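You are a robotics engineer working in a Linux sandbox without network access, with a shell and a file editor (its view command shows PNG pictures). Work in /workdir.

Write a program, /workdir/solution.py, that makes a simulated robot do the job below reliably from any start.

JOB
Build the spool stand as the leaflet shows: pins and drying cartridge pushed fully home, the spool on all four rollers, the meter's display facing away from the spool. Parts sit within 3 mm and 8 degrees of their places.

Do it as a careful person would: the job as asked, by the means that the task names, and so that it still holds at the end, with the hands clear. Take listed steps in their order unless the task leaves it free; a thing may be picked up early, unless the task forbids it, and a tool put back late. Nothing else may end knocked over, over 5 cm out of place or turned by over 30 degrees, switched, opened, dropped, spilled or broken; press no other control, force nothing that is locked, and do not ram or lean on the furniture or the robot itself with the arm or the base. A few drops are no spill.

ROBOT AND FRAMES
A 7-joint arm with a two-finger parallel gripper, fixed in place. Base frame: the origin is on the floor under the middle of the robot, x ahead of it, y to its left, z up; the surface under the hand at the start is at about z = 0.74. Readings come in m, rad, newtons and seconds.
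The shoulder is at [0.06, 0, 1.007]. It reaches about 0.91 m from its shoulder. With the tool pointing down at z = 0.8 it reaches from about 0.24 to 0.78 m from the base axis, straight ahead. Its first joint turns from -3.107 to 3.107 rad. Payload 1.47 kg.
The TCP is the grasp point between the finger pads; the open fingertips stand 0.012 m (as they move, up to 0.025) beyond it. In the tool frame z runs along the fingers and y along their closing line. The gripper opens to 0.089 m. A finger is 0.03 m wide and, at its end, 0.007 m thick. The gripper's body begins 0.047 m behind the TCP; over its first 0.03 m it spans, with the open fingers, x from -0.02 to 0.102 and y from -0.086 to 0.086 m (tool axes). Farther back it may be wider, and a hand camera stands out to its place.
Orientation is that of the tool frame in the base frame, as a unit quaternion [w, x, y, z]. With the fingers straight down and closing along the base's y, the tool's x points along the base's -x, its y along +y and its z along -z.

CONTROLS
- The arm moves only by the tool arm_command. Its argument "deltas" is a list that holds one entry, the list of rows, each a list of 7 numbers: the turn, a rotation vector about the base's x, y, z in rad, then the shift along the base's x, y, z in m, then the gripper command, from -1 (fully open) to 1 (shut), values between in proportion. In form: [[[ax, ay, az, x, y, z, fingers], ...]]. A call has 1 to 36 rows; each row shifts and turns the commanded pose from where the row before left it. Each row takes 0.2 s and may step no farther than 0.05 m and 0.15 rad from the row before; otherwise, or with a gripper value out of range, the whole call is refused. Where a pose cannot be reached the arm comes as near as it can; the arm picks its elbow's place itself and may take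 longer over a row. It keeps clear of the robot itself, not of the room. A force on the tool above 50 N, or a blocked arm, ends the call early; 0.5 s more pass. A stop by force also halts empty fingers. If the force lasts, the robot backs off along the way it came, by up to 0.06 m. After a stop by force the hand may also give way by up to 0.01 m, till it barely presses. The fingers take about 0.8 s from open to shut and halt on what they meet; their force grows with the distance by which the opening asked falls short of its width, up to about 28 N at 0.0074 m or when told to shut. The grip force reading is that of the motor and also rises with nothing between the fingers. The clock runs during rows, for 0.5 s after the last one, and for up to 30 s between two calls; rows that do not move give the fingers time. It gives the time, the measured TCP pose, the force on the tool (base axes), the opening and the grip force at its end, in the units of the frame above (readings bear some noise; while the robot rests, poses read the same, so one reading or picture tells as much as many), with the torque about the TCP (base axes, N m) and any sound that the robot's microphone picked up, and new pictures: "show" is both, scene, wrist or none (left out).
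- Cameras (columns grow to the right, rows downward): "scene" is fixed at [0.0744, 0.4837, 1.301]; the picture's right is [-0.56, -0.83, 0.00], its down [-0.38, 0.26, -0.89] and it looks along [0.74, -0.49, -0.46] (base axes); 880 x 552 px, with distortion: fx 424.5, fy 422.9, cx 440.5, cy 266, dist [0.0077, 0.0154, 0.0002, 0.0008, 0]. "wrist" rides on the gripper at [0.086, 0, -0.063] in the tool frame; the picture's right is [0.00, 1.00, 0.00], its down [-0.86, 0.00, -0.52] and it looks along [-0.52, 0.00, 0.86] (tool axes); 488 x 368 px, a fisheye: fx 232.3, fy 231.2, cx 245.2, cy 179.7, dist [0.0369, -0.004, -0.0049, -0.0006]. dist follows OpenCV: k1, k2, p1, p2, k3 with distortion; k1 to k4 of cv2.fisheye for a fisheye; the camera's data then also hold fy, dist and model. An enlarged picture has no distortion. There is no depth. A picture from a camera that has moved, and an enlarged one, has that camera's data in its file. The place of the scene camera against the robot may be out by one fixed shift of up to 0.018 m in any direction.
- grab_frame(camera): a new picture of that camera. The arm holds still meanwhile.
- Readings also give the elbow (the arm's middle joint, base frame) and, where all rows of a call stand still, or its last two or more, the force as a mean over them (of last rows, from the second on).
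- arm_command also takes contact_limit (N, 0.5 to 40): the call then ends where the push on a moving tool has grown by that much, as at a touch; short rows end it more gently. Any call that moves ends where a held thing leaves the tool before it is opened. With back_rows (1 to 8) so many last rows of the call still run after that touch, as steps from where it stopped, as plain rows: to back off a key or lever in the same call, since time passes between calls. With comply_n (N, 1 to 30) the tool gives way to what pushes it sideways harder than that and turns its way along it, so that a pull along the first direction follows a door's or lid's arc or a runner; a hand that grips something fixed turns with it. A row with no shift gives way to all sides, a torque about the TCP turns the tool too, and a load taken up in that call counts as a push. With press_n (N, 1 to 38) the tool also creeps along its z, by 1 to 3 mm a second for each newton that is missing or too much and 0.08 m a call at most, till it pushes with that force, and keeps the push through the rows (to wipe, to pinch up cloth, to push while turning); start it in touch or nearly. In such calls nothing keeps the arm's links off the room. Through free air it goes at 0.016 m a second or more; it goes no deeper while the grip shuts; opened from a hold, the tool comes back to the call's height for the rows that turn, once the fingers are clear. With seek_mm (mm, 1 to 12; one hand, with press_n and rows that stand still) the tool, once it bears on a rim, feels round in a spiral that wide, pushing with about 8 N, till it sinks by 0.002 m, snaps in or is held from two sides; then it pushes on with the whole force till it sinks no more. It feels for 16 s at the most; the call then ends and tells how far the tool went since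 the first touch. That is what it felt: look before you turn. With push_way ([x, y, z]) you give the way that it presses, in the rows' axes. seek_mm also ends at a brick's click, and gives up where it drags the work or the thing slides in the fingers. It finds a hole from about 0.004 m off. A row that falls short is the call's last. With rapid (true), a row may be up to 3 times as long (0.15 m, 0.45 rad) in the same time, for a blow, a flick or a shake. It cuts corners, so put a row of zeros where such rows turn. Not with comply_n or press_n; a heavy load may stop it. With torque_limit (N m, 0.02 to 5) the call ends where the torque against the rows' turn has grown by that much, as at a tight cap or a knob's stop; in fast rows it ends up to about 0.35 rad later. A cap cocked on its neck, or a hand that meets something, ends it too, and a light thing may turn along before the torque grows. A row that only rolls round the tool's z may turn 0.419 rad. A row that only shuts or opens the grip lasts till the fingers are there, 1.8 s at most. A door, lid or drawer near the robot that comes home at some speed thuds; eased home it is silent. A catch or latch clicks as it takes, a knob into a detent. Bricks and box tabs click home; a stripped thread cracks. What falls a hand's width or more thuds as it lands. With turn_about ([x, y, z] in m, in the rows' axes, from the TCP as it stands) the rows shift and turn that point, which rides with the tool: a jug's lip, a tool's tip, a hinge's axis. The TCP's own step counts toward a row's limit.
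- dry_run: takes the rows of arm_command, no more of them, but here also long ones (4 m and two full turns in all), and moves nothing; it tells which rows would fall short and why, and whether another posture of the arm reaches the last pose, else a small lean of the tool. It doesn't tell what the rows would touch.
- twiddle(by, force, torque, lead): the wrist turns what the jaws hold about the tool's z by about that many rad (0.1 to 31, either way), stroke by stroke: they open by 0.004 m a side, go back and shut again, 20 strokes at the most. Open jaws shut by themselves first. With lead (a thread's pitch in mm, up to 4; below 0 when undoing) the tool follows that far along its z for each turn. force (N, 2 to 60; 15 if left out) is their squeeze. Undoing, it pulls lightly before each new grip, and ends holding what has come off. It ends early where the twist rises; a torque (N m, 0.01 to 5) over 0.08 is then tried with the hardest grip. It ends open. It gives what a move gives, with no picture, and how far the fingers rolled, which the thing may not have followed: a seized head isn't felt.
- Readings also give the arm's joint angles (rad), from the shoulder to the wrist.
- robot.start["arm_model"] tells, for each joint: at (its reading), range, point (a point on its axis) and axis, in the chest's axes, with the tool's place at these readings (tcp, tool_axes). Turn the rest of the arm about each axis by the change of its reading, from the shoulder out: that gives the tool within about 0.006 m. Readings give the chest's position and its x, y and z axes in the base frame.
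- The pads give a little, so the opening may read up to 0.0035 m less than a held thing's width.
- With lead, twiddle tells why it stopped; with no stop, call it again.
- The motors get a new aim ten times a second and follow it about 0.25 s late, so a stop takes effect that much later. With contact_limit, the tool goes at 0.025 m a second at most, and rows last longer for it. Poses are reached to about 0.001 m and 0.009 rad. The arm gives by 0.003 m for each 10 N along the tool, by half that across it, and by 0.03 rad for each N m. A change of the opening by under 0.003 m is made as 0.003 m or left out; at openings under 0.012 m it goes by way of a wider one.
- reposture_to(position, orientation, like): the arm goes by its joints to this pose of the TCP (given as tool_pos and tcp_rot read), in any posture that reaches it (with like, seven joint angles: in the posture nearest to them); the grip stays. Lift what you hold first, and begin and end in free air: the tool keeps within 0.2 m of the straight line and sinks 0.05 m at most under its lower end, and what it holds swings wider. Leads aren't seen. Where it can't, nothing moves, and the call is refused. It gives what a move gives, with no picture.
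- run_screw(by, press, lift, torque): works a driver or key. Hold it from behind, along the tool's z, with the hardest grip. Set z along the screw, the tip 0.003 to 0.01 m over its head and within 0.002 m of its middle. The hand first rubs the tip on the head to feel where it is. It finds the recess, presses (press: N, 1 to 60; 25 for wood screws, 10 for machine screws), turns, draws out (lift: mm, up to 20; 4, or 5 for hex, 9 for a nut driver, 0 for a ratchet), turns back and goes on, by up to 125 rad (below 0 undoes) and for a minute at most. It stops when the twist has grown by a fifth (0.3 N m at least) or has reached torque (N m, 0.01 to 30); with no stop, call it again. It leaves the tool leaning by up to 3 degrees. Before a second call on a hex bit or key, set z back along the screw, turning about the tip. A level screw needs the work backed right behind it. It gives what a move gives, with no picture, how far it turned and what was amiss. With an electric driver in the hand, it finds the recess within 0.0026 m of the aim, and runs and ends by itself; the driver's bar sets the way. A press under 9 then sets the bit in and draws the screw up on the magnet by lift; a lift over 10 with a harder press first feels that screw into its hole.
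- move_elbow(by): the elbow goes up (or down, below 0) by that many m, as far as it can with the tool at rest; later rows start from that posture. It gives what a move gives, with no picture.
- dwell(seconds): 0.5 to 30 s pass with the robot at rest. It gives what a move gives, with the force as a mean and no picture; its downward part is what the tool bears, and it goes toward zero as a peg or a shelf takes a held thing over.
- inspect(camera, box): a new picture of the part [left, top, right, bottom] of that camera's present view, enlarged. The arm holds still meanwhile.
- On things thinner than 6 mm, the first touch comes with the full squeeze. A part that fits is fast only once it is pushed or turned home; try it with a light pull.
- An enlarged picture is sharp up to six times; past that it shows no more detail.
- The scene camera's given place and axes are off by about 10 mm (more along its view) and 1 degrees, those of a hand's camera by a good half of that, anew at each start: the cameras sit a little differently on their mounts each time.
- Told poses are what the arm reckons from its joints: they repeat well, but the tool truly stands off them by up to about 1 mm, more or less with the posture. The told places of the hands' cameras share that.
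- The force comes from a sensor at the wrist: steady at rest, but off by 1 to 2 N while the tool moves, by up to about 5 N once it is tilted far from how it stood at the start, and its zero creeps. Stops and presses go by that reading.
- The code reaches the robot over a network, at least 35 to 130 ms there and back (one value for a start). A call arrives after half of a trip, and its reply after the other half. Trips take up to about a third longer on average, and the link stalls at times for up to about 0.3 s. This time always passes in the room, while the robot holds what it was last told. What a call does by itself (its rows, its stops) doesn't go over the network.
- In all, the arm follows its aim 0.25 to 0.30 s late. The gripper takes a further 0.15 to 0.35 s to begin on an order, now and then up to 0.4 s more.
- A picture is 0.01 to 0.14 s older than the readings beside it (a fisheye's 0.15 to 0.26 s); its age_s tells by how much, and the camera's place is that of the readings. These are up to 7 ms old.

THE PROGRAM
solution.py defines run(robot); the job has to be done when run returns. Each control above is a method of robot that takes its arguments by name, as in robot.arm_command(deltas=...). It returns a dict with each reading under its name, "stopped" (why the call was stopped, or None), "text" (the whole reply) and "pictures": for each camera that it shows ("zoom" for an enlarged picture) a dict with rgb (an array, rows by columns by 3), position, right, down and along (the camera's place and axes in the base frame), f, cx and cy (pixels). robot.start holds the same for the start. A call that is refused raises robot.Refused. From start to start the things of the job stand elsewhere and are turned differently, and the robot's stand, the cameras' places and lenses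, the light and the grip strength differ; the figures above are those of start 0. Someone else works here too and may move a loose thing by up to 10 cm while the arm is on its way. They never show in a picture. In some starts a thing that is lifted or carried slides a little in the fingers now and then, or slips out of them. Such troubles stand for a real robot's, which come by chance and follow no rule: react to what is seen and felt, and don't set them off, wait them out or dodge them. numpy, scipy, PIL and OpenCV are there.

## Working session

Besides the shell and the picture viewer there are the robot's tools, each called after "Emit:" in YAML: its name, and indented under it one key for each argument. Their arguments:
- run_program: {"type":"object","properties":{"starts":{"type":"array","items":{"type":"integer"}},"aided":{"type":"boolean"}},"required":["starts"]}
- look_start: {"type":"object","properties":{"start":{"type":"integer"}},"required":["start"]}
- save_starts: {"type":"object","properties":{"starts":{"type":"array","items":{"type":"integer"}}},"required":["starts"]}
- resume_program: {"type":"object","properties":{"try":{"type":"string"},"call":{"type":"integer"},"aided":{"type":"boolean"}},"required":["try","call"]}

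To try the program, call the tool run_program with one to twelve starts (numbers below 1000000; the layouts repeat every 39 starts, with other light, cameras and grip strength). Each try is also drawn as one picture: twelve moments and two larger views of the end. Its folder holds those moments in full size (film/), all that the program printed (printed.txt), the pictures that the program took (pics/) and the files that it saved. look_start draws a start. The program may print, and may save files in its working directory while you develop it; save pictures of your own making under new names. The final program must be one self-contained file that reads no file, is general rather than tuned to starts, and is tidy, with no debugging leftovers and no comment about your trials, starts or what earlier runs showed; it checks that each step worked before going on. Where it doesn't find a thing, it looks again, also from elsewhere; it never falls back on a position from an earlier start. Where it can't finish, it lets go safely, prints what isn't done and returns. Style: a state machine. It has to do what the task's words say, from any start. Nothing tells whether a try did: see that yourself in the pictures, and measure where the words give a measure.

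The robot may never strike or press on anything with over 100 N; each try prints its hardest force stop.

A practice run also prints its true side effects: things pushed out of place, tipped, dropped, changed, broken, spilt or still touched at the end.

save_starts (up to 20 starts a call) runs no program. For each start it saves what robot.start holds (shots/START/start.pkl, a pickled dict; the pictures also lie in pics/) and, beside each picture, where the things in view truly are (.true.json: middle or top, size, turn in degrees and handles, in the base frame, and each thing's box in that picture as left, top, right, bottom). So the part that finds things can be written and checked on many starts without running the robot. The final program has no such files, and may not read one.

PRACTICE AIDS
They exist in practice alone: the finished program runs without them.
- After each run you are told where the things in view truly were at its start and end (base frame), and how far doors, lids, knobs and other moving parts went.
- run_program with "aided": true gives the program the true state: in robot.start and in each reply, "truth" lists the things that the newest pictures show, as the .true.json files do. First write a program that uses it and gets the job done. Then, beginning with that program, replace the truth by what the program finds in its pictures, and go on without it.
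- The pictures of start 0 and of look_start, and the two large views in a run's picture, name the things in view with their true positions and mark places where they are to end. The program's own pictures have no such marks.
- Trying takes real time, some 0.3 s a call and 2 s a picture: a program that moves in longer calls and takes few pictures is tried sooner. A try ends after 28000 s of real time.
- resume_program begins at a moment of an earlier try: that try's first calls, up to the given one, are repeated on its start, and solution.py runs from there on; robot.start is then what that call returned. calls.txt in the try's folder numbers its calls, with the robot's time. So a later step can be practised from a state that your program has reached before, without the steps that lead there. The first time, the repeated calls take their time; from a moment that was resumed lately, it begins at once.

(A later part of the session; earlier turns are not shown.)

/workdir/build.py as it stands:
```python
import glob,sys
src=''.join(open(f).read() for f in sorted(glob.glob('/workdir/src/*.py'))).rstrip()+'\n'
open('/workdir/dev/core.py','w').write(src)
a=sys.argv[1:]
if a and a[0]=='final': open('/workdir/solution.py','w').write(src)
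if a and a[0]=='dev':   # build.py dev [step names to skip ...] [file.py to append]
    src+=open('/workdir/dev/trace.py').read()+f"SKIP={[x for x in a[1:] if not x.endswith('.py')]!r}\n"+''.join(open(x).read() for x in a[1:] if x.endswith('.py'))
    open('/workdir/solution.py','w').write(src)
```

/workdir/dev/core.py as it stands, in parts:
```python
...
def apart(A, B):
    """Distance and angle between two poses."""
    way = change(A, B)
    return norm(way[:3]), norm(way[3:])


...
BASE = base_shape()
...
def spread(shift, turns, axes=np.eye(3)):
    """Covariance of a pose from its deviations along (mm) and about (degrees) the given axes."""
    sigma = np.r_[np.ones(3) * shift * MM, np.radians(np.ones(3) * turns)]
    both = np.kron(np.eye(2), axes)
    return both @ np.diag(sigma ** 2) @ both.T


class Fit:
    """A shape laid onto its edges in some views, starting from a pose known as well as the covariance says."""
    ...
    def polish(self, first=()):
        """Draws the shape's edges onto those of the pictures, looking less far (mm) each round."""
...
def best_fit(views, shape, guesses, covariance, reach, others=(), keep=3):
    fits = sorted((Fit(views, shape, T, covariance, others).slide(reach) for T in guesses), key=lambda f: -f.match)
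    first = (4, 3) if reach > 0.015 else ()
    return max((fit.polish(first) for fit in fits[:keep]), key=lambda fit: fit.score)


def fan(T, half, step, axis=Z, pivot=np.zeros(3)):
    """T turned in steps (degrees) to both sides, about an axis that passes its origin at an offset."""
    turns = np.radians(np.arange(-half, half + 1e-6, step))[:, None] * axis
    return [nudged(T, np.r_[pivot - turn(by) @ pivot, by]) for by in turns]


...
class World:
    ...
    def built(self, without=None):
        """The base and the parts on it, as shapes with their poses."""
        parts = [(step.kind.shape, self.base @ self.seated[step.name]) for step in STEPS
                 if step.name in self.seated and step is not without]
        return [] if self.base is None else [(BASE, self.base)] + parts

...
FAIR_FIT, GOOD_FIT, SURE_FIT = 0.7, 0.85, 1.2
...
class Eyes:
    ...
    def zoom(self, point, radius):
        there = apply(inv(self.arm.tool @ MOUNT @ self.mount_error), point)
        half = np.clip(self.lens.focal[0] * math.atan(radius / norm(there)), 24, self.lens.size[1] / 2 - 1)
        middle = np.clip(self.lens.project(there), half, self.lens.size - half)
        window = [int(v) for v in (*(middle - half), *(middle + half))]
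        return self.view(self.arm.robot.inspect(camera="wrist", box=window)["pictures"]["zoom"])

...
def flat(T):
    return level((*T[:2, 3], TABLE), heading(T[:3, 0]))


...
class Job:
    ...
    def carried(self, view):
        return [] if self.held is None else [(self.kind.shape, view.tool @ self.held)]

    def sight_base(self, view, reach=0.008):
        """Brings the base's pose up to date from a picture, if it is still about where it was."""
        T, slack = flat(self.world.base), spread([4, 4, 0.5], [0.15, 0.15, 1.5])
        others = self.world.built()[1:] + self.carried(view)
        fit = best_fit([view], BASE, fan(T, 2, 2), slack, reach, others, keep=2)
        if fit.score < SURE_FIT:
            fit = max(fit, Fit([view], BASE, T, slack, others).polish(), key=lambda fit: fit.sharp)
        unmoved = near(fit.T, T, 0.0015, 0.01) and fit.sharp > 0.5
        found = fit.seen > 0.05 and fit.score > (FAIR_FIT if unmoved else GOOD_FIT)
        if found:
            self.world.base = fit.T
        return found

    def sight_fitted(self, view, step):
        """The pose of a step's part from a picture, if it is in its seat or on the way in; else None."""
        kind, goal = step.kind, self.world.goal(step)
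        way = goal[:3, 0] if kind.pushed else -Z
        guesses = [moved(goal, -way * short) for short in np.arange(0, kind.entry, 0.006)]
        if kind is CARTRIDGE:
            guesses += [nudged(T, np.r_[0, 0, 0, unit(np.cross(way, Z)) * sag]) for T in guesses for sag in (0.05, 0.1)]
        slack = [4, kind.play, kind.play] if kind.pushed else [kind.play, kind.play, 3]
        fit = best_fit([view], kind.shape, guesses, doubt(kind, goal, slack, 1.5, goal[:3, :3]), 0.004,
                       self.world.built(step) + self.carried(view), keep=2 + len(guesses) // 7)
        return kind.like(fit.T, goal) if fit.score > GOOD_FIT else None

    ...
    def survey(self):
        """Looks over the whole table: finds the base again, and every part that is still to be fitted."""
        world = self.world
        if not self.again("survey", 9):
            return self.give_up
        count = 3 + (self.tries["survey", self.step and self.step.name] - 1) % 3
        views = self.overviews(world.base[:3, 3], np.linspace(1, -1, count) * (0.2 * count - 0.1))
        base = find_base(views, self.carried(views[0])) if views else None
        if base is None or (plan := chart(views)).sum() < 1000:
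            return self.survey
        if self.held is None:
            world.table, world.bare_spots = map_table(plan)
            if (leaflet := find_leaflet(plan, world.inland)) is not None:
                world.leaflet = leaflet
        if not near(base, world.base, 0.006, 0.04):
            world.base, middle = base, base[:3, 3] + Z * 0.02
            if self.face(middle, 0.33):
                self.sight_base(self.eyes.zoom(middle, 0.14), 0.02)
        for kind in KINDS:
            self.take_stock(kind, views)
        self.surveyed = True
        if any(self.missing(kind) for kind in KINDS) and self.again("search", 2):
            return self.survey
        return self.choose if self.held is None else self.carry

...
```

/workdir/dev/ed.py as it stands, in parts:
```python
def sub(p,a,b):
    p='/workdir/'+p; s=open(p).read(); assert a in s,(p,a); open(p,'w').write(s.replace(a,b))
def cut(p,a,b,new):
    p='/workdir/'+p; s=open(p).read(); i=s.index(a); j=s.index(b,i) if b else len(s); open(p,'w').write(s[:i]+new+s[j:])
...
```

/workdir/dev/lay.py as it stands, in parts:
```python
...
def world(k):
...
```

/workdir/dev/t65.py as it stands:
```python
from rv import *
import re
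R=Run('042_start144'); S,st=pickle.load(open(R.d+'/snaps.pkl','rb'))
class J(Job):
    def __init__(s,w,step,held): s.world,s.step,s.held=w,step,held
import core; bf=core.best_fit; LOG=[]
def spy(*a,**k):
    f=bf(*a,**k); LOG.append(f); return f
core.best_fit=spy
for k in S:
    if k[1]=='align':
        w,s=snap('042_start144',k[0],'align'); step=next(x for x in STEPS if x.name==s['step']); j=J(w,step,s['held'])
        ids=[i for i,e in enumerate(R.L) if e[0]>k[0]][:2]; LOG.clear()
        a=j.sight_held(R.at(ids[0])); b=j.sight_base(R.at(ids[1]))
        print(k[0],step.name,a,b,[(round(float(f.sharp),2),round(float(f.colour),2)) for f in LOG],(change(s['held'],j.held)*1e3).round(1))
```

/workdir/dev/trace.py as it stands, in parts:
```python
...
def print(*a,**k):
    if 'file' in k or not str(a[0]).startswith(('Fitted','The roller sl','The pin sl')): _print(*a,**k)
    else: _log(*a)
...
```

```bash
cd /workdir/dev; cat >> t69.py <<'EOF'
print()
def graded(F,k,lo,usewide):
    f=F[0]
    if f[0]<1.2: f=max(F if usewide else F[:2],key=lambda f:f[1])
    need=min(1.2,lo+k*f[4]/1e-3)
    return f if f[3]>.05 and f[0]>need and f[1]>.5 else None
for k,lo,uw in ((.05,.7,0),(.05,.7,1),(.1,.7,0),(.1,.7,1),(.08,.7,1)):
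    c=Counter()
    for name,vi,d,F in rows:
        f=graded(F,k,lo,uw); c[d,'lost' if f is None else 'wrong' if f[5]>.002 else 'ok']+=1
    print(k,lo,uw,*[f"{k}:{v}" for k,v in sorted(c.items()) if k[1]!='ok' and not (k[1]=='lost' and k[0]>.02)])
for name,vi,d,F in rows:
    f=graded(F,.08,.7,1)
    if f is not None and f[5]>.002: print(name,vi,d,np.round(f,3))
EOF
python3 t69.py | tail -40
```

```text
old (1, 0.005, 'wrong'):2 (1, 0.012, 'lost'):16 (1, 0.012, 'wrong'):15 (1, 0.03, 'wrong'):6 (1, 0.07, 'wrong'):4 (2, 0.012, 'lost'):12 (2, 0.012, 'wrong'):19 (2, 0.03, 'wrong'):6 (2, 0.07, 'wrong'):4
new (1, 0.005, 'wrong'):2 (1, 0.012, 'lost'):15 (1, 0.012, 'wrong'):16 (1, 0.03, 'wrong'):5 (1, 0.07, 'wrong'):4 (2, 0.012, 'lost'):12 (2, 0.012, 'wrong'):19 (2, 0.03, 'wrong'):7 (2, 0.07, 'wrong'):4
wide (1, 0.005, 'wrong'):1 (1, 0.012, 'lost'):5 (1, 0.012, 'wrong'):5 (1, 0.03, 'wrong'):17 (1, 0.07, 'wrong'):6 (2, 0.012, 'lost'):1 (2, 0.012, 'wrong'):3 (2, 0.03, 'wrong'):15 (2, 0.07, 'wrong'):10
wide2 (1, 0.005, 'wrong'):1 (1, 0.012, 'lost'):7 (1, 0.012, 'wrong'):3 (1, 0.03, 'wrong'):8 (1, 0.07, 'wrong'):2 (2, 0.012, 'lost'):1 (2, 0.012, 'wrong'):3 (2, 0.03, 'wrong'):8 (2, 0.07, 'wrong'):6
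true [[0.99 0.66 0.66 0.06]
 [1.25 0.76 0.9  0.07]
 [1.27 0.78 0.95 0.07]
 [1.3  0.8  0.96 0.07]
 [1.36 0.86 1.   0.18]]
042_start144 2 [0.989 0.657 0.664 0.277 0.    0.   ] [0.989 0.657 0.664 0.277 0.    0.   ]
wrong [[0.609 0.245 0.738 0.162 0.002]
 [1.035 0.594 1.    0.304 0.018]
 [1.116 0.666 1.    0.337 0.025]
 [1.33  0.834 1.    0.441 0.035]
 [1.5   1.    1.    0.552 0.047]]

0.05 0.7 0 (0.005, 'lost'):1 (0.005, 'wrong'):2 (0.012, 'lost'):55 (0.012, 'wrong'):13 (0.03, 'wrong'):6 (0.07, 'wrong'):2
0.05 0.7 1 (0.005, 'lost'):1 (0.005, 'wrong'):1 (0.012, 'lost'):14 (0.012, 'wrong'):7 (0.03, 'wrong'):6 (0.07, 'wrong'):3
0.1 0.7 0 (0.005, 'lost'):2 (0.005, 'wrong'):2 (0.012, 'lost'):60 (0.012, 'wrong'):8 (0.03, 'wrong'):3 (0.07, 'wrong'):2
0.1 0.7 1 (0.005, 'lost'):2 (0.005, 'wrong'):1 (0.012, 'lost'):14 (0.012, 'wrong'):7 (0.03, 'wrong'):2 (0.07, 'wrong'):3
0.08 0.7 1 (0.005, 'lost'):1 (0.005, 'wrong'):1 (0.012, 'lost'):14 (0.012, 'wrong'):7 (0.03, 'wrong'):4 (0.07, 'wrong'):3
036_start123 1 0.07 [1.301 0.801 1.    0.138 0.011 0.08 ]
036_start123 1 0.005 [1.236 0.736 1.    0.083 0.004 0.004]
036_start143 2 0.07 [1.205 0.705 1.    0.237 0.034 0.08 ]
036_start146 1 0.03 [1.42  0.92  1.    0.06  0.009 0.028]
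036_start146 2 0.012 [1.253 0.822 0.862 0.099 0.007 0.018]
036_start152 1 0.012 [1.238 0.738 1.    0.105 0.014 0.002]
042_start144 2 0.07 [0.859 0.565 0.589 0.09  0.    0.069]
042_start313 1 0.012 [1.224 0.785 0.879 0.123 0.005 0.011]
042_start313 2 0.03 [1.147 0.724 0.846 0.162 0.005 0.03 ]
042_start316 1 0.012 [1.33  0.875 0.91  0.064 0.009 0.007]
042_start316 2 0.012 [1.093e+00 6.560e-01 8.720e-01 1.940e-01 1.000e-03 1.200e-02]
042_start316 2 0.03 [1.071 0.675 0.792 0.126 0.003 0.029]
042_start321 2 0.012 [1.075 0.651 0.846 0.24  0.002 0.01 ]
042_start327 1 0.03 [0.935 0.566 0.738 0.134 0.003 0.028]
042_start144 1 0.012 [0.97  0.554 0.832 0.177 0.002 0.013]
```

```bash
cd /workdir; cat > dev/e1.py <<'EOF'
from ed import *
cut(H,'    def sight_base(self','    def sight_fitted(','''    def sight_base(self, view):
        """Brings the base's pose up to date from a picture; the farther it seems to have moved, the surer that must be."""
        T, slack = flat(self.world.base), spread([4, 4, 0.5], [0.15, 0.15, 1.5])
        others = self.world.built()[1:] + self.carried(view)
        fit = best_fit([view], BASE, fan(T, 2, 2), slack, 0.008, others, keep=2)
        if fit.score < SURE_FIT:
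            wider = best_fit([view], BASE, fan(T, 2, 2), slack, 0.025, others, keep=2)
            fit = max(fit, wider, Fit([view], BASE, T, slack, others).polish(), key=lambda fit: fit.sharp)
        found = fit.seen > 0.05 and fit.sharp > 0.5 and fit.score > FAIR_FIT + min(0.4, 100 * apart(fit.T, T)[0])
        if found:
            self.world.base = fit.T
        return found

''')
sub(H,'self.sight_base(self.eyes.zoom(middle, 0.14), 0.02)','self.sight_base(self.eyes.zoom(middle, 0.14))')
EOF
cat dev/ed.py; PYTHONPATH=dev python3 dev/e1.py && python3 build.py && cd dev && python3 t65.py; grep -n "def sight_base" -A 16 core.py
```

```text
def sub(p,a,b):
    p='/workdir/'+p; s=open(p).read(); assert a in s,(p,a); open(p,'w').write(s.replace(a,b))
def cut(p,a,b,new):
    p='/workdir/'+p; s=open(p).read(); i=s.index(a); j=s.index(b,i) if b else len(s); open(p,'w').write(s[:i]+new+s[j:])
A,B,C,D,E,F,G,H=['src/'+n+'.py' for n in 'a_geometry b_shapes c_vision d_arm e_parts f_world g_eyes h_job'.split()]
69 roller 1 True True [(0.87, 0.58), (0.62, 0.84), (0.62, 0.84)] [ 0.1 -0.  -0.1 -0.   0.9 -1.6]
88 roller 2 True True [(0.88, 0.37), (0.74, 0.99)] [ 0.  -0.   0.   0.  -3.3  1.1]
109 roller 3 True True [(0.89, 0.6), (0.55, 0.72), (0.56, 0.72)] [-0.1  0.   0.1 -0.  -0.3  1.8]
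210 roller 3 False True [(0.67, 0.17), (0.78, 0.56), (0.87, 0.55), (0.83, 0.95)] [-4.   0.   7.   0.   0.9 -2.6]
212 roller 3 True True [(0.82, 0.65), (0.56, 0.79), (0.56, 0.79)] [-0.1 -0.   0.1  0.  10.3 -0.4]
234 roller 4 True True [(0.86, 0.42), (0.64, 0.92), (0.63, 0.92)] [-0.  -0.   0.  -0.  -1.5 -1.3]
254 pin 1 True True [(0.92, 0.66), (0.63, 0.62), (0.63, 0.62)] [-0.1 -0.  -0.2 -0.   6.3  0.9]
269 pin 1 False True [(0.74, 0.67), (0.88, 0.73), (0.96, 0.69), (0.67, 0.61), (0.69, 0.61)] [ -0.3  -0.    4.1  -0.3 187.7  -0.4]
275 pin 1 True True [(0.88, 0.72), (0.71, 0.59), (0.72, 0.6)] [ 0.  -0.  -0.  -0.   0.8 -1. ]
281 pin 1 True True [(0.93, 0.73), (0.7, 0.63), (0.72, 0.64)] [ 0.   0.  -0.   0.2 -0.   0.9]
388 pin 1 True True [(0.97, 0.78), (0.72, 0.58), (0.73, 0.58)] [-0.2 -0.   0.1 -0.  -1.1 -1.2]
421 pin 2 True True [(0.96, 0.34), (0.75, 0.95)] [-0.1 -0.   0.1 -0.  -0.3 -1.7]
455 pin 3 True False [(0.95, 0.64), (0.51, 0.54), (0.55, 0.47)] [-0.1 -0.   0.   0.  -1.1  0.9]
470 pin 3 True True [(0.93, 0.65), (0.39, 0.71), (0.47, 0.56)] [-0.2  0.  -0.2 -0.  11.  -0.1]
483 pin 3 True False [(0.96, 0.7), (0.6, 0.32), (0.59, 0.31)] [-0.1  0.   0.1  0.   2.4  0.9]
499 pin 3 True True [(0.88, 0.73), (0.58, 0.47), (0.58, 0.47)] [-0.1 -0.   0.2 -0.   1.  -0.1]
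645 pin 3 True False [(0.96, 0.72), (0.37, 0.54), (0.52, 0.43)] [-0.2 -0.   0.1  0.  -0.7 -0.2]
662 pin 3 True True [(0.89, 0.73), (0.6, 0.43), (0.56, 0.47)] [-0.1 -0.   0.9 -0.   1.9  0.1]
678 pin 3 True False [(0.69, 0.69), (0.94, 0.74), (0.48, 0.54), (0.54, 0.4)] [-2.8  0.   1.8 -0.1 35.4 -2.8]
1559:    def sight_base(self, view):
1560-        """Brings the base's pose up to date from a picture; the farther it seems to have moved, the surer that must be."""
1561-        T, slack = flat(self.world.base), spread([4, 4, 0.5], [0.15, 0.15, 1.5])
1562-        others = self.world.built()[1:] + self.carried(view)
1563-        fit = best_fit([view], BASE, fan(T, 2, 2), slack, 0.008, others, keep=2)
1564-        if fit.score < SURE_FIT:
1565-            wider = best_fit([view], BASE, fan(T, 2, 2), slack, 0.025, others, keep=2)
1566-            fit = max(fit, wider, Fit([view], BASE, T, slack, others).polish(), key=lambda fit: fit.sharp)
1567-        found = fit.seen > 0.05 and fit.sharp > 0.5 and fit.score > FAIR_FIT + min(0.4, 100 * apart(fit.T, T)[0])
1568-        if found:
1569-            self.world.base = fit.T
1570-        return found
1571-
1572-    def sight_fitted(self, view, step):
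1573-        """The pose of a step's part from a picture, if it is in its seat or on the way in; else None."""
1574-        kind, goal = step.kind, self.world.goal(step)
1575-        way = goal[:3, 0] if kind.pushed else -Z
```

```bash
cd /workdir; cat src/e_parts.py src/g_eyes.py
```

```text
# ---------------------------------------------------------------- the parts and the leaflet's steps

Grip = namedtuple("Grip", "T width opening cost")
Rest = namedtuple("Rest", "rotation height period")
Holder = namedtuple("Holder", "height xs ys top plate")
Step = namedtuple("Step", "name kind seat")
UPRIGHT, ON_END, ON_FACE = np.eye(3), turn(Y * math.pi / 2), turn(X * math.pi / 2)
PIN_LYING, GUIDE_ON_EDGE = turn(Y * 0.168), turn(Y * 1.539)
HOLDER_PLATE = 4.5
LEANS = (0, 15, 30, 45)
BOTH_WAYS = (0, -15, 15, -30, 30, -45, 45)


def grips(point, forward, width, leans, beyond, room=99, cost=0.0):
    """Ways to hold a part at a point, in its own axes (mm, degrees).

    The fingers come down leaning towards forward, end beyond the point, and stay within room of it on that side.
    """
    found = []
    for lean in np.radians(leans):
        s, c = math.sin(lean), math.cos(lean)
        approach, across = forward * s - Z * c, forward * c + Z * s
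        depth = min(beyond, (room - 3 * c) / s) if s > 0 else beyond
        back = max(0, 16 - (room - depth * s) / abs(c))
        place = (np.array(point) + approach * depth - across * back) * MM - approach * tip_depth(width * MM)
        found += [Grip(pose(np.c_[x, np.cross(approach, x), approach], place), width * MM, (width + 12) * MM, cost)
                  for x in (across, -across)]
    return found


def rescues(point, forward, width, beyond):
    """Ways to take a part out of a tight spot: with the middle or either edge of the fingers."""
    edges = [grip for way in (forward, -forward) for grip in grips(point, way, width, (0, 10, 25, 40), beyond, 4.5, 3)]
    return grips(point, forward, width, [0], beyond, cost=2.5) + edges


def lying(rotation, found):
    """Grips that are given for a part as it lies turned, in the part's own axes."""
    return [grip._replace(T=pose(rotation.T) @ grip.T) for grip in found]


class Kind:
    """What is known of a sort of part. Round parts lie along their x axis; lengths are given in mm.

    areas bound its patch in a picture, entry is its way from first touch to home, play its slack in the seat,
    rests are the ways it can lie, and squeezes are the grips that press it home against what takes it.
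    """

    def __init__(self, name, shape, tones, areas, entry, play, rests, grips, holder=None, squeezes=(),
                 is_round=False, reversible=False):
        self.name, self.shape, self.tones, self.areas = name, shape, tones, areas
        self.entry, self.play, self.rests, self.squeezes = entry * MM, play, rests, squeezes
        narrow = [grip._replace(opening=grip.width + 4.5 * MM, cost=grip.cost + 2) for grip in grips]
        self.grips = sorted(grips + narrow, key=lambda grip: grip.cost)
        self.is_round, self.pushed = is_round, bool(squeezes)
        rolls = np.radians(np.arange(0, 360, 10)) if is_round else [0]
        self.twins = [level((0, 0, 0), yaw) @ pose(turn(X * roll))
                      for yaw in ([0, math.pi] if reversible else [0]) for roll in rolls]
        self.holder = holder and Shape([(PLAIN, box(holder.xs, holder.ys, (-holder.height, holder.top))),
                                        (PLAIN, box(*holder.plate, (-holder.height, HOLDER_PLATE - holder.height)))], step=2)
        self.stored = Rest(UPRIGHT, holder.height, 180 if reversible else 360) if holder else rests[0]

    def like(self, T, other):
        """Of the poses that look the same as T, the one nearest to the other."""
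        T = min((T @ twin for twin in self.twins), key=lambda twin: -np.trace(twin[:3, :3].T @ other[:3, :3]))
        return pose(swing(other[:3, 0], T[:3, 0]) @ other[:3, :3], T[:3, 3]) if self.is_round else T


ROLLER = Kind("roller", roller_shape(), [ORANGE], (90, 1100), entry=24.5, play=0.6, is_round=True, reversible=True,
              rests=[Rest(UPRIGHT, 15, 180), Rest(ON_END, 6, 1)],
              holder=Holder(23.6, (-9.5, 9.5), (-10.5, 10.5), -9, [(-30, 30), (-27, 27)]),
              grips=grips((0, 0, 0), X, 30, LEANS[:2], 12) + grips((0, 0, 0), X, 30, LEANS, 8, cost=0.4)
              + grips((0, 0, 0), X, 30, (30, 45, 60), 8, 4.8, 1)
              + rescues((0, 0, 0), X, 30, 4) + rescues((0, 0, 8), Y, 12, 6)
              + lying(ON_END, rescues((0, 0, 2), X, 30, 4)))
PIN = Kind("pin", pin_shape(), [YELLOW], (60, 500), entry=25, play=0.25, is_round=True,
           rests=[Rest(UPRIGHT, 8, 360), Rest(PIN_LYING, 6.8, 360), Rest(ON_END.T, 19, 1)],
           holder=Holder(23.5, (-16, 14), (-4.5, 4.5), -4, [(-41, 99), (-28, 28)]),
           grips=grips((-12.5, 0, 0), X, 16, [0], 10, 4.5) + grips((-12.5, 0, 0), X, 16, LEANS, 6, 4.5, 0.3)
           + rescues((-12.5, 0, 0), X, 16, 3.5) + lying(ON_END.T, rescues((0, 0, 13), X, 8, 7))
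           + [grip for rotation in (UPRIGHT, PIN_LYING) for grip in lying(rotation, rescues((0, 0, 0), Y, 38, 3.5))],
           squeezes=grips((-0.5, 0, 4), Y, 37, [0], 0))
GUIDE = Kind("guide", guide_shape(), [GREEN], (120, 2000), entry=12, play=0.4, reversible=True,
             rests=[Rest(UPRIGHT, 37, 180), Rest(ON_FACE, 6, 360), Rest(GUIDE_ON_EDGE, 10.2, 360)],
             holder=Holder(41.5, (-12.3, 12.3), (-9.3, 9.3), -28.5, [(-30, 30), (-26, 26)]),
             grips=grips((0, 0, 26), X, 12, LEANS, 14) + grips((0, 0, 18), X, 12, (45, 60, 90), 8, 8, 1)
             + grips((0, 0, 2), Y, 18, (45, 60, 85), 4.5, 4.8, 1)
             + lying(ON_FACE, rescues((0, 0, 2), Y, 18, 4)) + lying(GUIDE_ON_EDGE, rescues((0, 0, 4), X, 12, 5)))
METER = Kind("meter", meter_shape(), [DARK], (280, 1900), entry=8, play=0.4,
             rests=[Rest(UPRIGHT, 16, 180), Rest(ON_FACE, 7, 360), Rest(ON_END, 16, 360),
                    Rest(ON_FACE @ ON_FACE, 16, 180)],
             grips=grips((0, 0, 6), X, 14, BOTH_WAYS[:3], 8) + grips((0, 0, 8), X, 14, BOTH_WAYS[3:], 3, cost=0.3)
             + grips((0, 0, 2), X, 14, (-60, 60, -90, 90, -135, 135, -150, 150), 2, cost=1)
             + grips((0, 0, 6), Y, 32, BOTH_WAYS[:5], 7, cost=0.5)
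             + [grip for side in (-Y, Y) for grip in grips((0, 0, 13), side, 32, (38, 45, 60, 85), 5, 5.8, 1)]
             + [grip for face in (ON_FACE, ON_FACE.T) for grip in lying(face, rescues(face @ Z * 4 + Z * 2, Y, 32, 4))]
             + [grip for end in (ON_END, ON_END.T) for grip in lying(end, rescues(end @ Z * 4 + Z * 9, X, 14, 5))])
SPOOL = Kind("spool", spool_shape(), [RED, BLACK], (3500, 26000), entry=8, play=1.5, is_round=True, reversible=True,
             rests=[Rest(UPRIGHT, 70, 180), Rest(ON_END, 21.8, 1)],
             holder=Holder(87.5, (-40, 40), (-50, 50), -57, [(-40, 40), (-50, 50)]),
             grips=grips((0, 0, 48), Y, 44, [0], 18))
CARTRIDGE = Kind("cartridge", cartridge_shape(), [WHITE, PALE], (1200, 3800), entry=40, play=1, is_round=True,
                 rests=[Rest(turn(Y * 0.108), 27.7, 360), Rest(ON_END, 29.5, 1)],
                 holder=Holder(36, (-11, 32), (-27, 27), -20, [(-23, 32), (-27, 27)]),
                 grips=grips((-21.5, 0, 0), X, 24, LEANS + (60,), 12, 6.5) + grips((-25, 0, 0), X, 24, (0, 7), 4.5, 4.5, 1),
                 squeezes=grips((9.8, 0, 23), Y, 47, [0], 0))
KINDS = [SPOOL, CARTRIDGE, ROLLER, PIN, GUIDE, METER]


def seat(x, y, z, yaw=0.0):
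    return level(np.array([x, y, z]) * MM, yaw)


FORKS = [(side, y) for y in FORK_ROWS for side in (-1, 1)]
HUB_Y = sum(FORK_ROWS) / 2
HUB_Z = AXLE_Z - 1 + math.sqrt(82.5 ** 2 - (FORK_ROWS[1] - HUB_Y) ** 2)
STEPS = [*(Step(f"roller {n + 1}", ROLLER, seat(side * FORK_X, y, AXLE_Z - 1.3)) for n, (side, y) in enumerate(FORKS)),
         *(Step(f"pin {n + 1}", PIN, seat(side * (FORK_OUTSIDE - 6), y, AXLE_Z, math.pi * (side > 0)))
           for n, (side, y) in enumerate(FORKS)),
         Step("guide", GUIDE, seat(*GUIDE_SOCKET, PLATE_Z + 37)),
         Step("meter", METER, seat(*METER_SOCKET, PLATE_Z + 16)),
         Step("spool", SPOOL, seat(0, HUB_Y, HUB_Z)),
         Step("cartridge", CARTRIDGE, seat(11.4, HUB_Y, HUB_Z - 0.9, math.pi))]

BASE_GRIPS = [*(grip for y in FORK_ROWS for grip in grips((0, y, AXLE_Z), Y, 2 * FORK_OUTSIDE, BOTH_WAYS[:5], 10)),
              *grips((*GUIDE_SOCKET, 19.5), X, 18.6, [0], 5.5, cost=1),
              *grips((*GUIDE_SOCKET, 19.5), Y, 24.6, [0], 5.5, cost=1)]
GUIDED_GRIPS = grips((*GUIDE_SOCKET, PLATE_Z + 63), X, 12, BOTH_WAYS[:5], 14)


# ---------------------------------------------------------------- looking

FAIR_FIT, GOOD_FIT, SURE_FIT = 0.7, 0.85, 1.2
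CELL = 0.01
GRID = np.stack(np.meshgrid(*[np.arange(-110, 110) * CELL] * 2, [TABLE]), -1)[:, :, 0]


class Eyes:
    """Takes pictures with the hand's camera."""

    def __init__(self, arm):
        self.arm = arm
        picture = arm.robot.start["pictures"]["wrist"]
        self.lens = Lens(picture)
        self.gain = table_gain(picture["rgb"], np.ones(3, np.float32))
        self.mount_error = np.eye(4)

    def view(self, picture):
        """The colour cast is taken from wide pictures only, as glare pales the table in close ones."""
        gain = table_gain(picture["rgb"], self.gain)
        self.gain = gain if picture.get("model") == "fisheye" else self.gain * gain[1] / self.gain[1]
        return View(picture, self.gain, self.mount_error, self.arm.reading)

    def frame(self):
        return self.view(self.arm.robot.grab_frame(camera="wrist")["pictures"]["wrist"])

    def zoom(self, point, radius):
        there = apply(inv(self.arm.tool @ MOUNT @ self.mount_error), point)
        half = np.clip(self.lens.focal[0] * math.atan(radius / norm(there)), 24, self.lens.size[1] / 2 - 1)
        middle = np.clip(self.lens.project(there), half, self.lens.size - half)
        window = [int(v) for v in (*(middle - half), *(middle + half))]
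        return self.view(self.arm.robot.inspect(camera="wrist", box=window)["pictures"]["zoom"])

    def calibrate(self, views, base):
        """Finds how the camera sits on its mount from views of the base, which lies flat; gives the base's pose."""
        def misses(x):
            each = [change(told @ twist(x[:6]) @ there, level((*x[6:8], TABLE), x[8])) for told, there in seen]
            return np.r_[np.ravel(each / np.repeat([0.0005, 0.003], 3)), x[:6] / np.repeat([0.008, 0.015], 3)]

        for reach, depths in ((0.03, np.arange(-8, 9) * 0.004), (0.006, [0])):
            guesses = [[moved(T, view.camera[:3, 2] * depth) for T in fan(base, 1.5, 1.5) for depth in depths] for view in views]
            fits = [best_fit([view], BASE, poses, spread(20, 3), reach, keep=4) for view, poses in zip(views, guesses)]
            seen = [(view.told, inv(view.camera) @ fit.T) for view, fit in zip(views, fits) if fit.score > GOOD_FIT]
            if len(seen) < 3:
                return None
            x = least_squares(misses, np.r_[np.zeros(6), base[:2, 3], heading(base[:3, 0])], loss="soft_l1").x
            self.mount_error, base = twist(x[:6]), level((*x[6:8], TABLE), x[8])
            for view in views:
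                view.mount(self.mount_error)
        return base if abs(misses(x)).max() < 6 else None


def viewpoint(point, yaw, tilt, distance):
    """The tool pose that aims the camera at a point from the side of yaw, the fingers tilted away from the robot."""
    rotation = turn(unit(np.cross(point, Z)) * tilt) @ hand_down(yaw)
    return pose(rotation, point - rotation @ (MOUNT[:3, 3] + distance * MOUNT[:3, 2]))


def facing(eye, T):
    """How squarely an eye sees the front or the back of the meter at T."""
    return abs(unit(apply(inv(T), eye))[1])


def settle_display(views, meter):
    """Turns the meter's pose round if its light display is on the other face; tells whether that can be seen."""
    view = max(views, key=lambda view: facing(view.eye, meter.T))
    side = np.sign(apply(inv(meter.T), view.eye)[1])
    face = np.array([(x, 7 * side, z) for x in range(-13, 14) for z in range(-5, 14)]) * MM
    dark, light = np.percentile(sample(view.rgb, view.project(apply(meter.T, face))[None]).mean(2), [20, 75])
    if (light > 1.65 * dark) != (side < 0):
        meter.T = meter.T @ level((0, 0, 0), math.pi)
    return facing(view.eye, meter.T) > 0.35


def blobs(view, tones, height):
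    """Patches of some colours: where each would be at a height over the table, and its area in square mm."""
    mask = (np.max([view.tone(tone) for tone in tones], axis=0) > 0.5).astype(np.uint8)
    if len(tones) > 1:
        mask = cv2.morphologyEx(mask, cv2.MORPH_CLOSE, np.ones((3, 3), np.uint8))
    _, _, stats, middles = cv2.connectedComponentsWithStats(mask)
    found = []
    for pixels, middle in zip(stats[1:, cv2.CC_STAT_AREA], middles[1:]):
        if pixels >= 8:
            point = view.on_level(middle, TABLE + height * MM)
            if norm(point[:2]) < 1.1:
                found.append((point, pixels / (view.scale(point) * MM) ** 2))
    return found


def chart(views):
    """A plan of the table's level: how much each cell has the table's colour, over the views that show it."""
    points = GRID.reshape(-1, 3)
    shown = np.array([view.shows(points) for view in views])
    shares = [sample(view.tone(MAT), view.project(GRID)).ravel() for view in views]
    return ((shown * shares).sum(0) / np.maximum(shown.sum(0), 1)).reshape(GRID.shape[:2]).astype(np.float32)


def map_table(plan):
    """The table top's outline, and spots with nothing near them."""
    top = cv2.morphologyEx((plan > 0.5).astype(np.uint8), cv2.MORPH_OPEN, np.ones((3, 3), np.uint8))
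    _, labels, stats, _ = cv2.connectedComponentsWithStats(top)
    top = labels == 1 + stats[1:, cv2.CC_STAT_AREA].argmax()
    bare = cv2.distanceTransform(top.astype(np.uint8), cv2.DIST_L2, 3) * CELL > 0.06
    return cv2.convexHull(GRID[top][:, :2].astype(np.float32)), list(GRID[::3, ::3][bare[::3, ::3]])


def find_leaflet(plan, inland):
    """The middle of the leaflet's lower edge: the table shows before it and to both sides, but not behind it."""
    edge = GRID[(cv2.dilate(plan, np.ones((3, 3))) > 0.7) & (cv2.erode(plan, np.ones((3, 3))) < 0.5)]
    edge = edge[[inland(point) > 0.05 for point in edge]]
    along = np.linspace(-0.2, 0.2, 21)
    marks = [(1, [(x, -0.012) for x in along]), (-1, [(x, 0.012) for x in along]),
             (-1, [(x, y) for x in along[2:-2:2] for y in (0.04, 0.08, 0.12)]),
             *((0.5, [(side * x, y) for x in (0.235, 0.255) for y in (0.015, 0.025)]) for side in (-1, 1))]
    best, leaflet = 1.0, None
    for yaw in np.radians(np.arange(0, 360, 2)):
        R = turn(Z * yaw)
        spots = edge[edge @ R[:, 1] > 0.6 * norm(edge[:, :2], axis=1)]
        if len(spots):
            cells = (spots - GRID[0, 0])[:, None, :2] / CELL
            score = sum(weight * sample(plan, cells + np.array(offsets) @ R[:2, :2].T / CELL).mean(1)
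                        for weight, offsets in marks)
            if score.max() > best:
                best, leaflet = score.max(), pose(R, spots[score.argmax()])
    return leaflet


def flat(T):
    return level((*T[:2, 3], TABLE), heading(T[:3, 0]))


def find_base(views, others):
    patches = [(area, point, view) for view in views for point, area in blobs(view, [BLUE], 15) if area > 8000]
    if not patches:
        return None
    _, point, view = max(patches, key=lambda patch: patch[0])
    guesses = fan(level((*point[:2], TABLE)), 180, 6)
    fit = best_fit([view], BASE, guesses, spread([30, 30, 4], [0.5, 0.5, 5]), 0.04, others, keep=6)
    return flat(fit.T) if fit.score > 0.6 else None


def doubt(kind, T, shift, turns, axes=np.eye(3)):
    """The covariance of a part's pose; a round part is not let roll, as that can't be seen."""
    covariance = spread(shift, turns, axes)
    if kind.is_round:
        keep = np.eye(6)
        keep[3:, 3:] -= 0.999 * np.outer(T[:3, 0], T[:3, 0])
        covariance = keep @ covariance @ keep
    return covariance


def refit(views, thing, others, reach):
    """Fits a loose part anew near where it is believed to be."""
    slack = ([8, 8, 0.5], [0.1, 0.1, 6]) if thing.settled else ([8, 8, 6], [8, 8, 8])
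    return best_fit(views, thing.kind.shape, fan(thing.T, 8, 4), doubt(thing.kind, thing.T, *slack), reach,
                    others + thing.holder())


def tumble(views, kind, place, others):
    """Fits a part that leans on something, by trying it turned every way."""
    poses = [pose(R, place) for R in Rotation.random(300 if kind.is_round else 1500, random_state=0).as_matrix()]
    fits = [Fit(views, kind.shape, T, doubt(kind, T, 8, 8), others).slide(0.008) for T in poses]
    fits.sort(key=lambda fit: -fit.match)
    return [Thing(kind, fit.polish([3]).T) for fit in fits[:8]]


def identify(views, kind, point, floors, others):
    """The part near a point, in whichever way it rests on one of some levels; None if it isn't there."""
    ways = [(rest, floor) for floor in floors for rest in kind.rests] + [(kind.stored, TABLE)] * bool(kind.holder)
    guesses = []
    for rest, floor in ways:
        place = views[0].on_level(views[0].project(point), floor + rest.height * MM)
        poses = [pose(turn(Z * yaw) @ rest.rotation, place) for yaw in np.radians(np.arange(0, rest.period, 12))]
        fits = [Fit(views, kind.shape, T, doubt(kind, T, [20, 20, 0.5], [1, 1, 10]), others) for T in poses]
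        fits.sort(key=lambda fit: -fit.slide(0.012 + 0.35 * kind.shape.radius).match)
        guesses += [Thing(kind, fit.T, True, rest is kind.stored and bool(kind.holder)) for fit in fits[:2]]

    def rank(pair):
        sunk = apply(pair[0].T, kind.shape.hull)[:, 2].min() < TABLE - 0.003
        return sunk - pair[0].score - 0.1 * pair[1].settled

    def refits(things, reach):
        return [(refit(views, thing, others, reach), thing) for thing in things]

    found = sorted(refits(guesses, 0.005), key=rank)
    if found[0][0].score < SURE_FIT:
        found = sorted(found + refits([Thing(kind, fit.T) for fit, _ in found[:4]], 0.016), key=rank)
    if len(views) > 1 and found[0][0].sharp < 0.62 and found[0][0].colour > 0.5:
        found = sorted(found + refits(tumble(views, kind, found[0][0].T[:3, 3], others), 0.003), key=rank)
    fit, thing = found[0]
    thing.T = fit.T
    if kind.holder and not thing.settled:
        thing.stored = abs(fit.T[2, 3] - TABLE - kind.stored.height * MM) < 0.005 and abs(fit.T[2, 0]) < 0.1
    return thing if fit.score > GOOD_FIT else None
```

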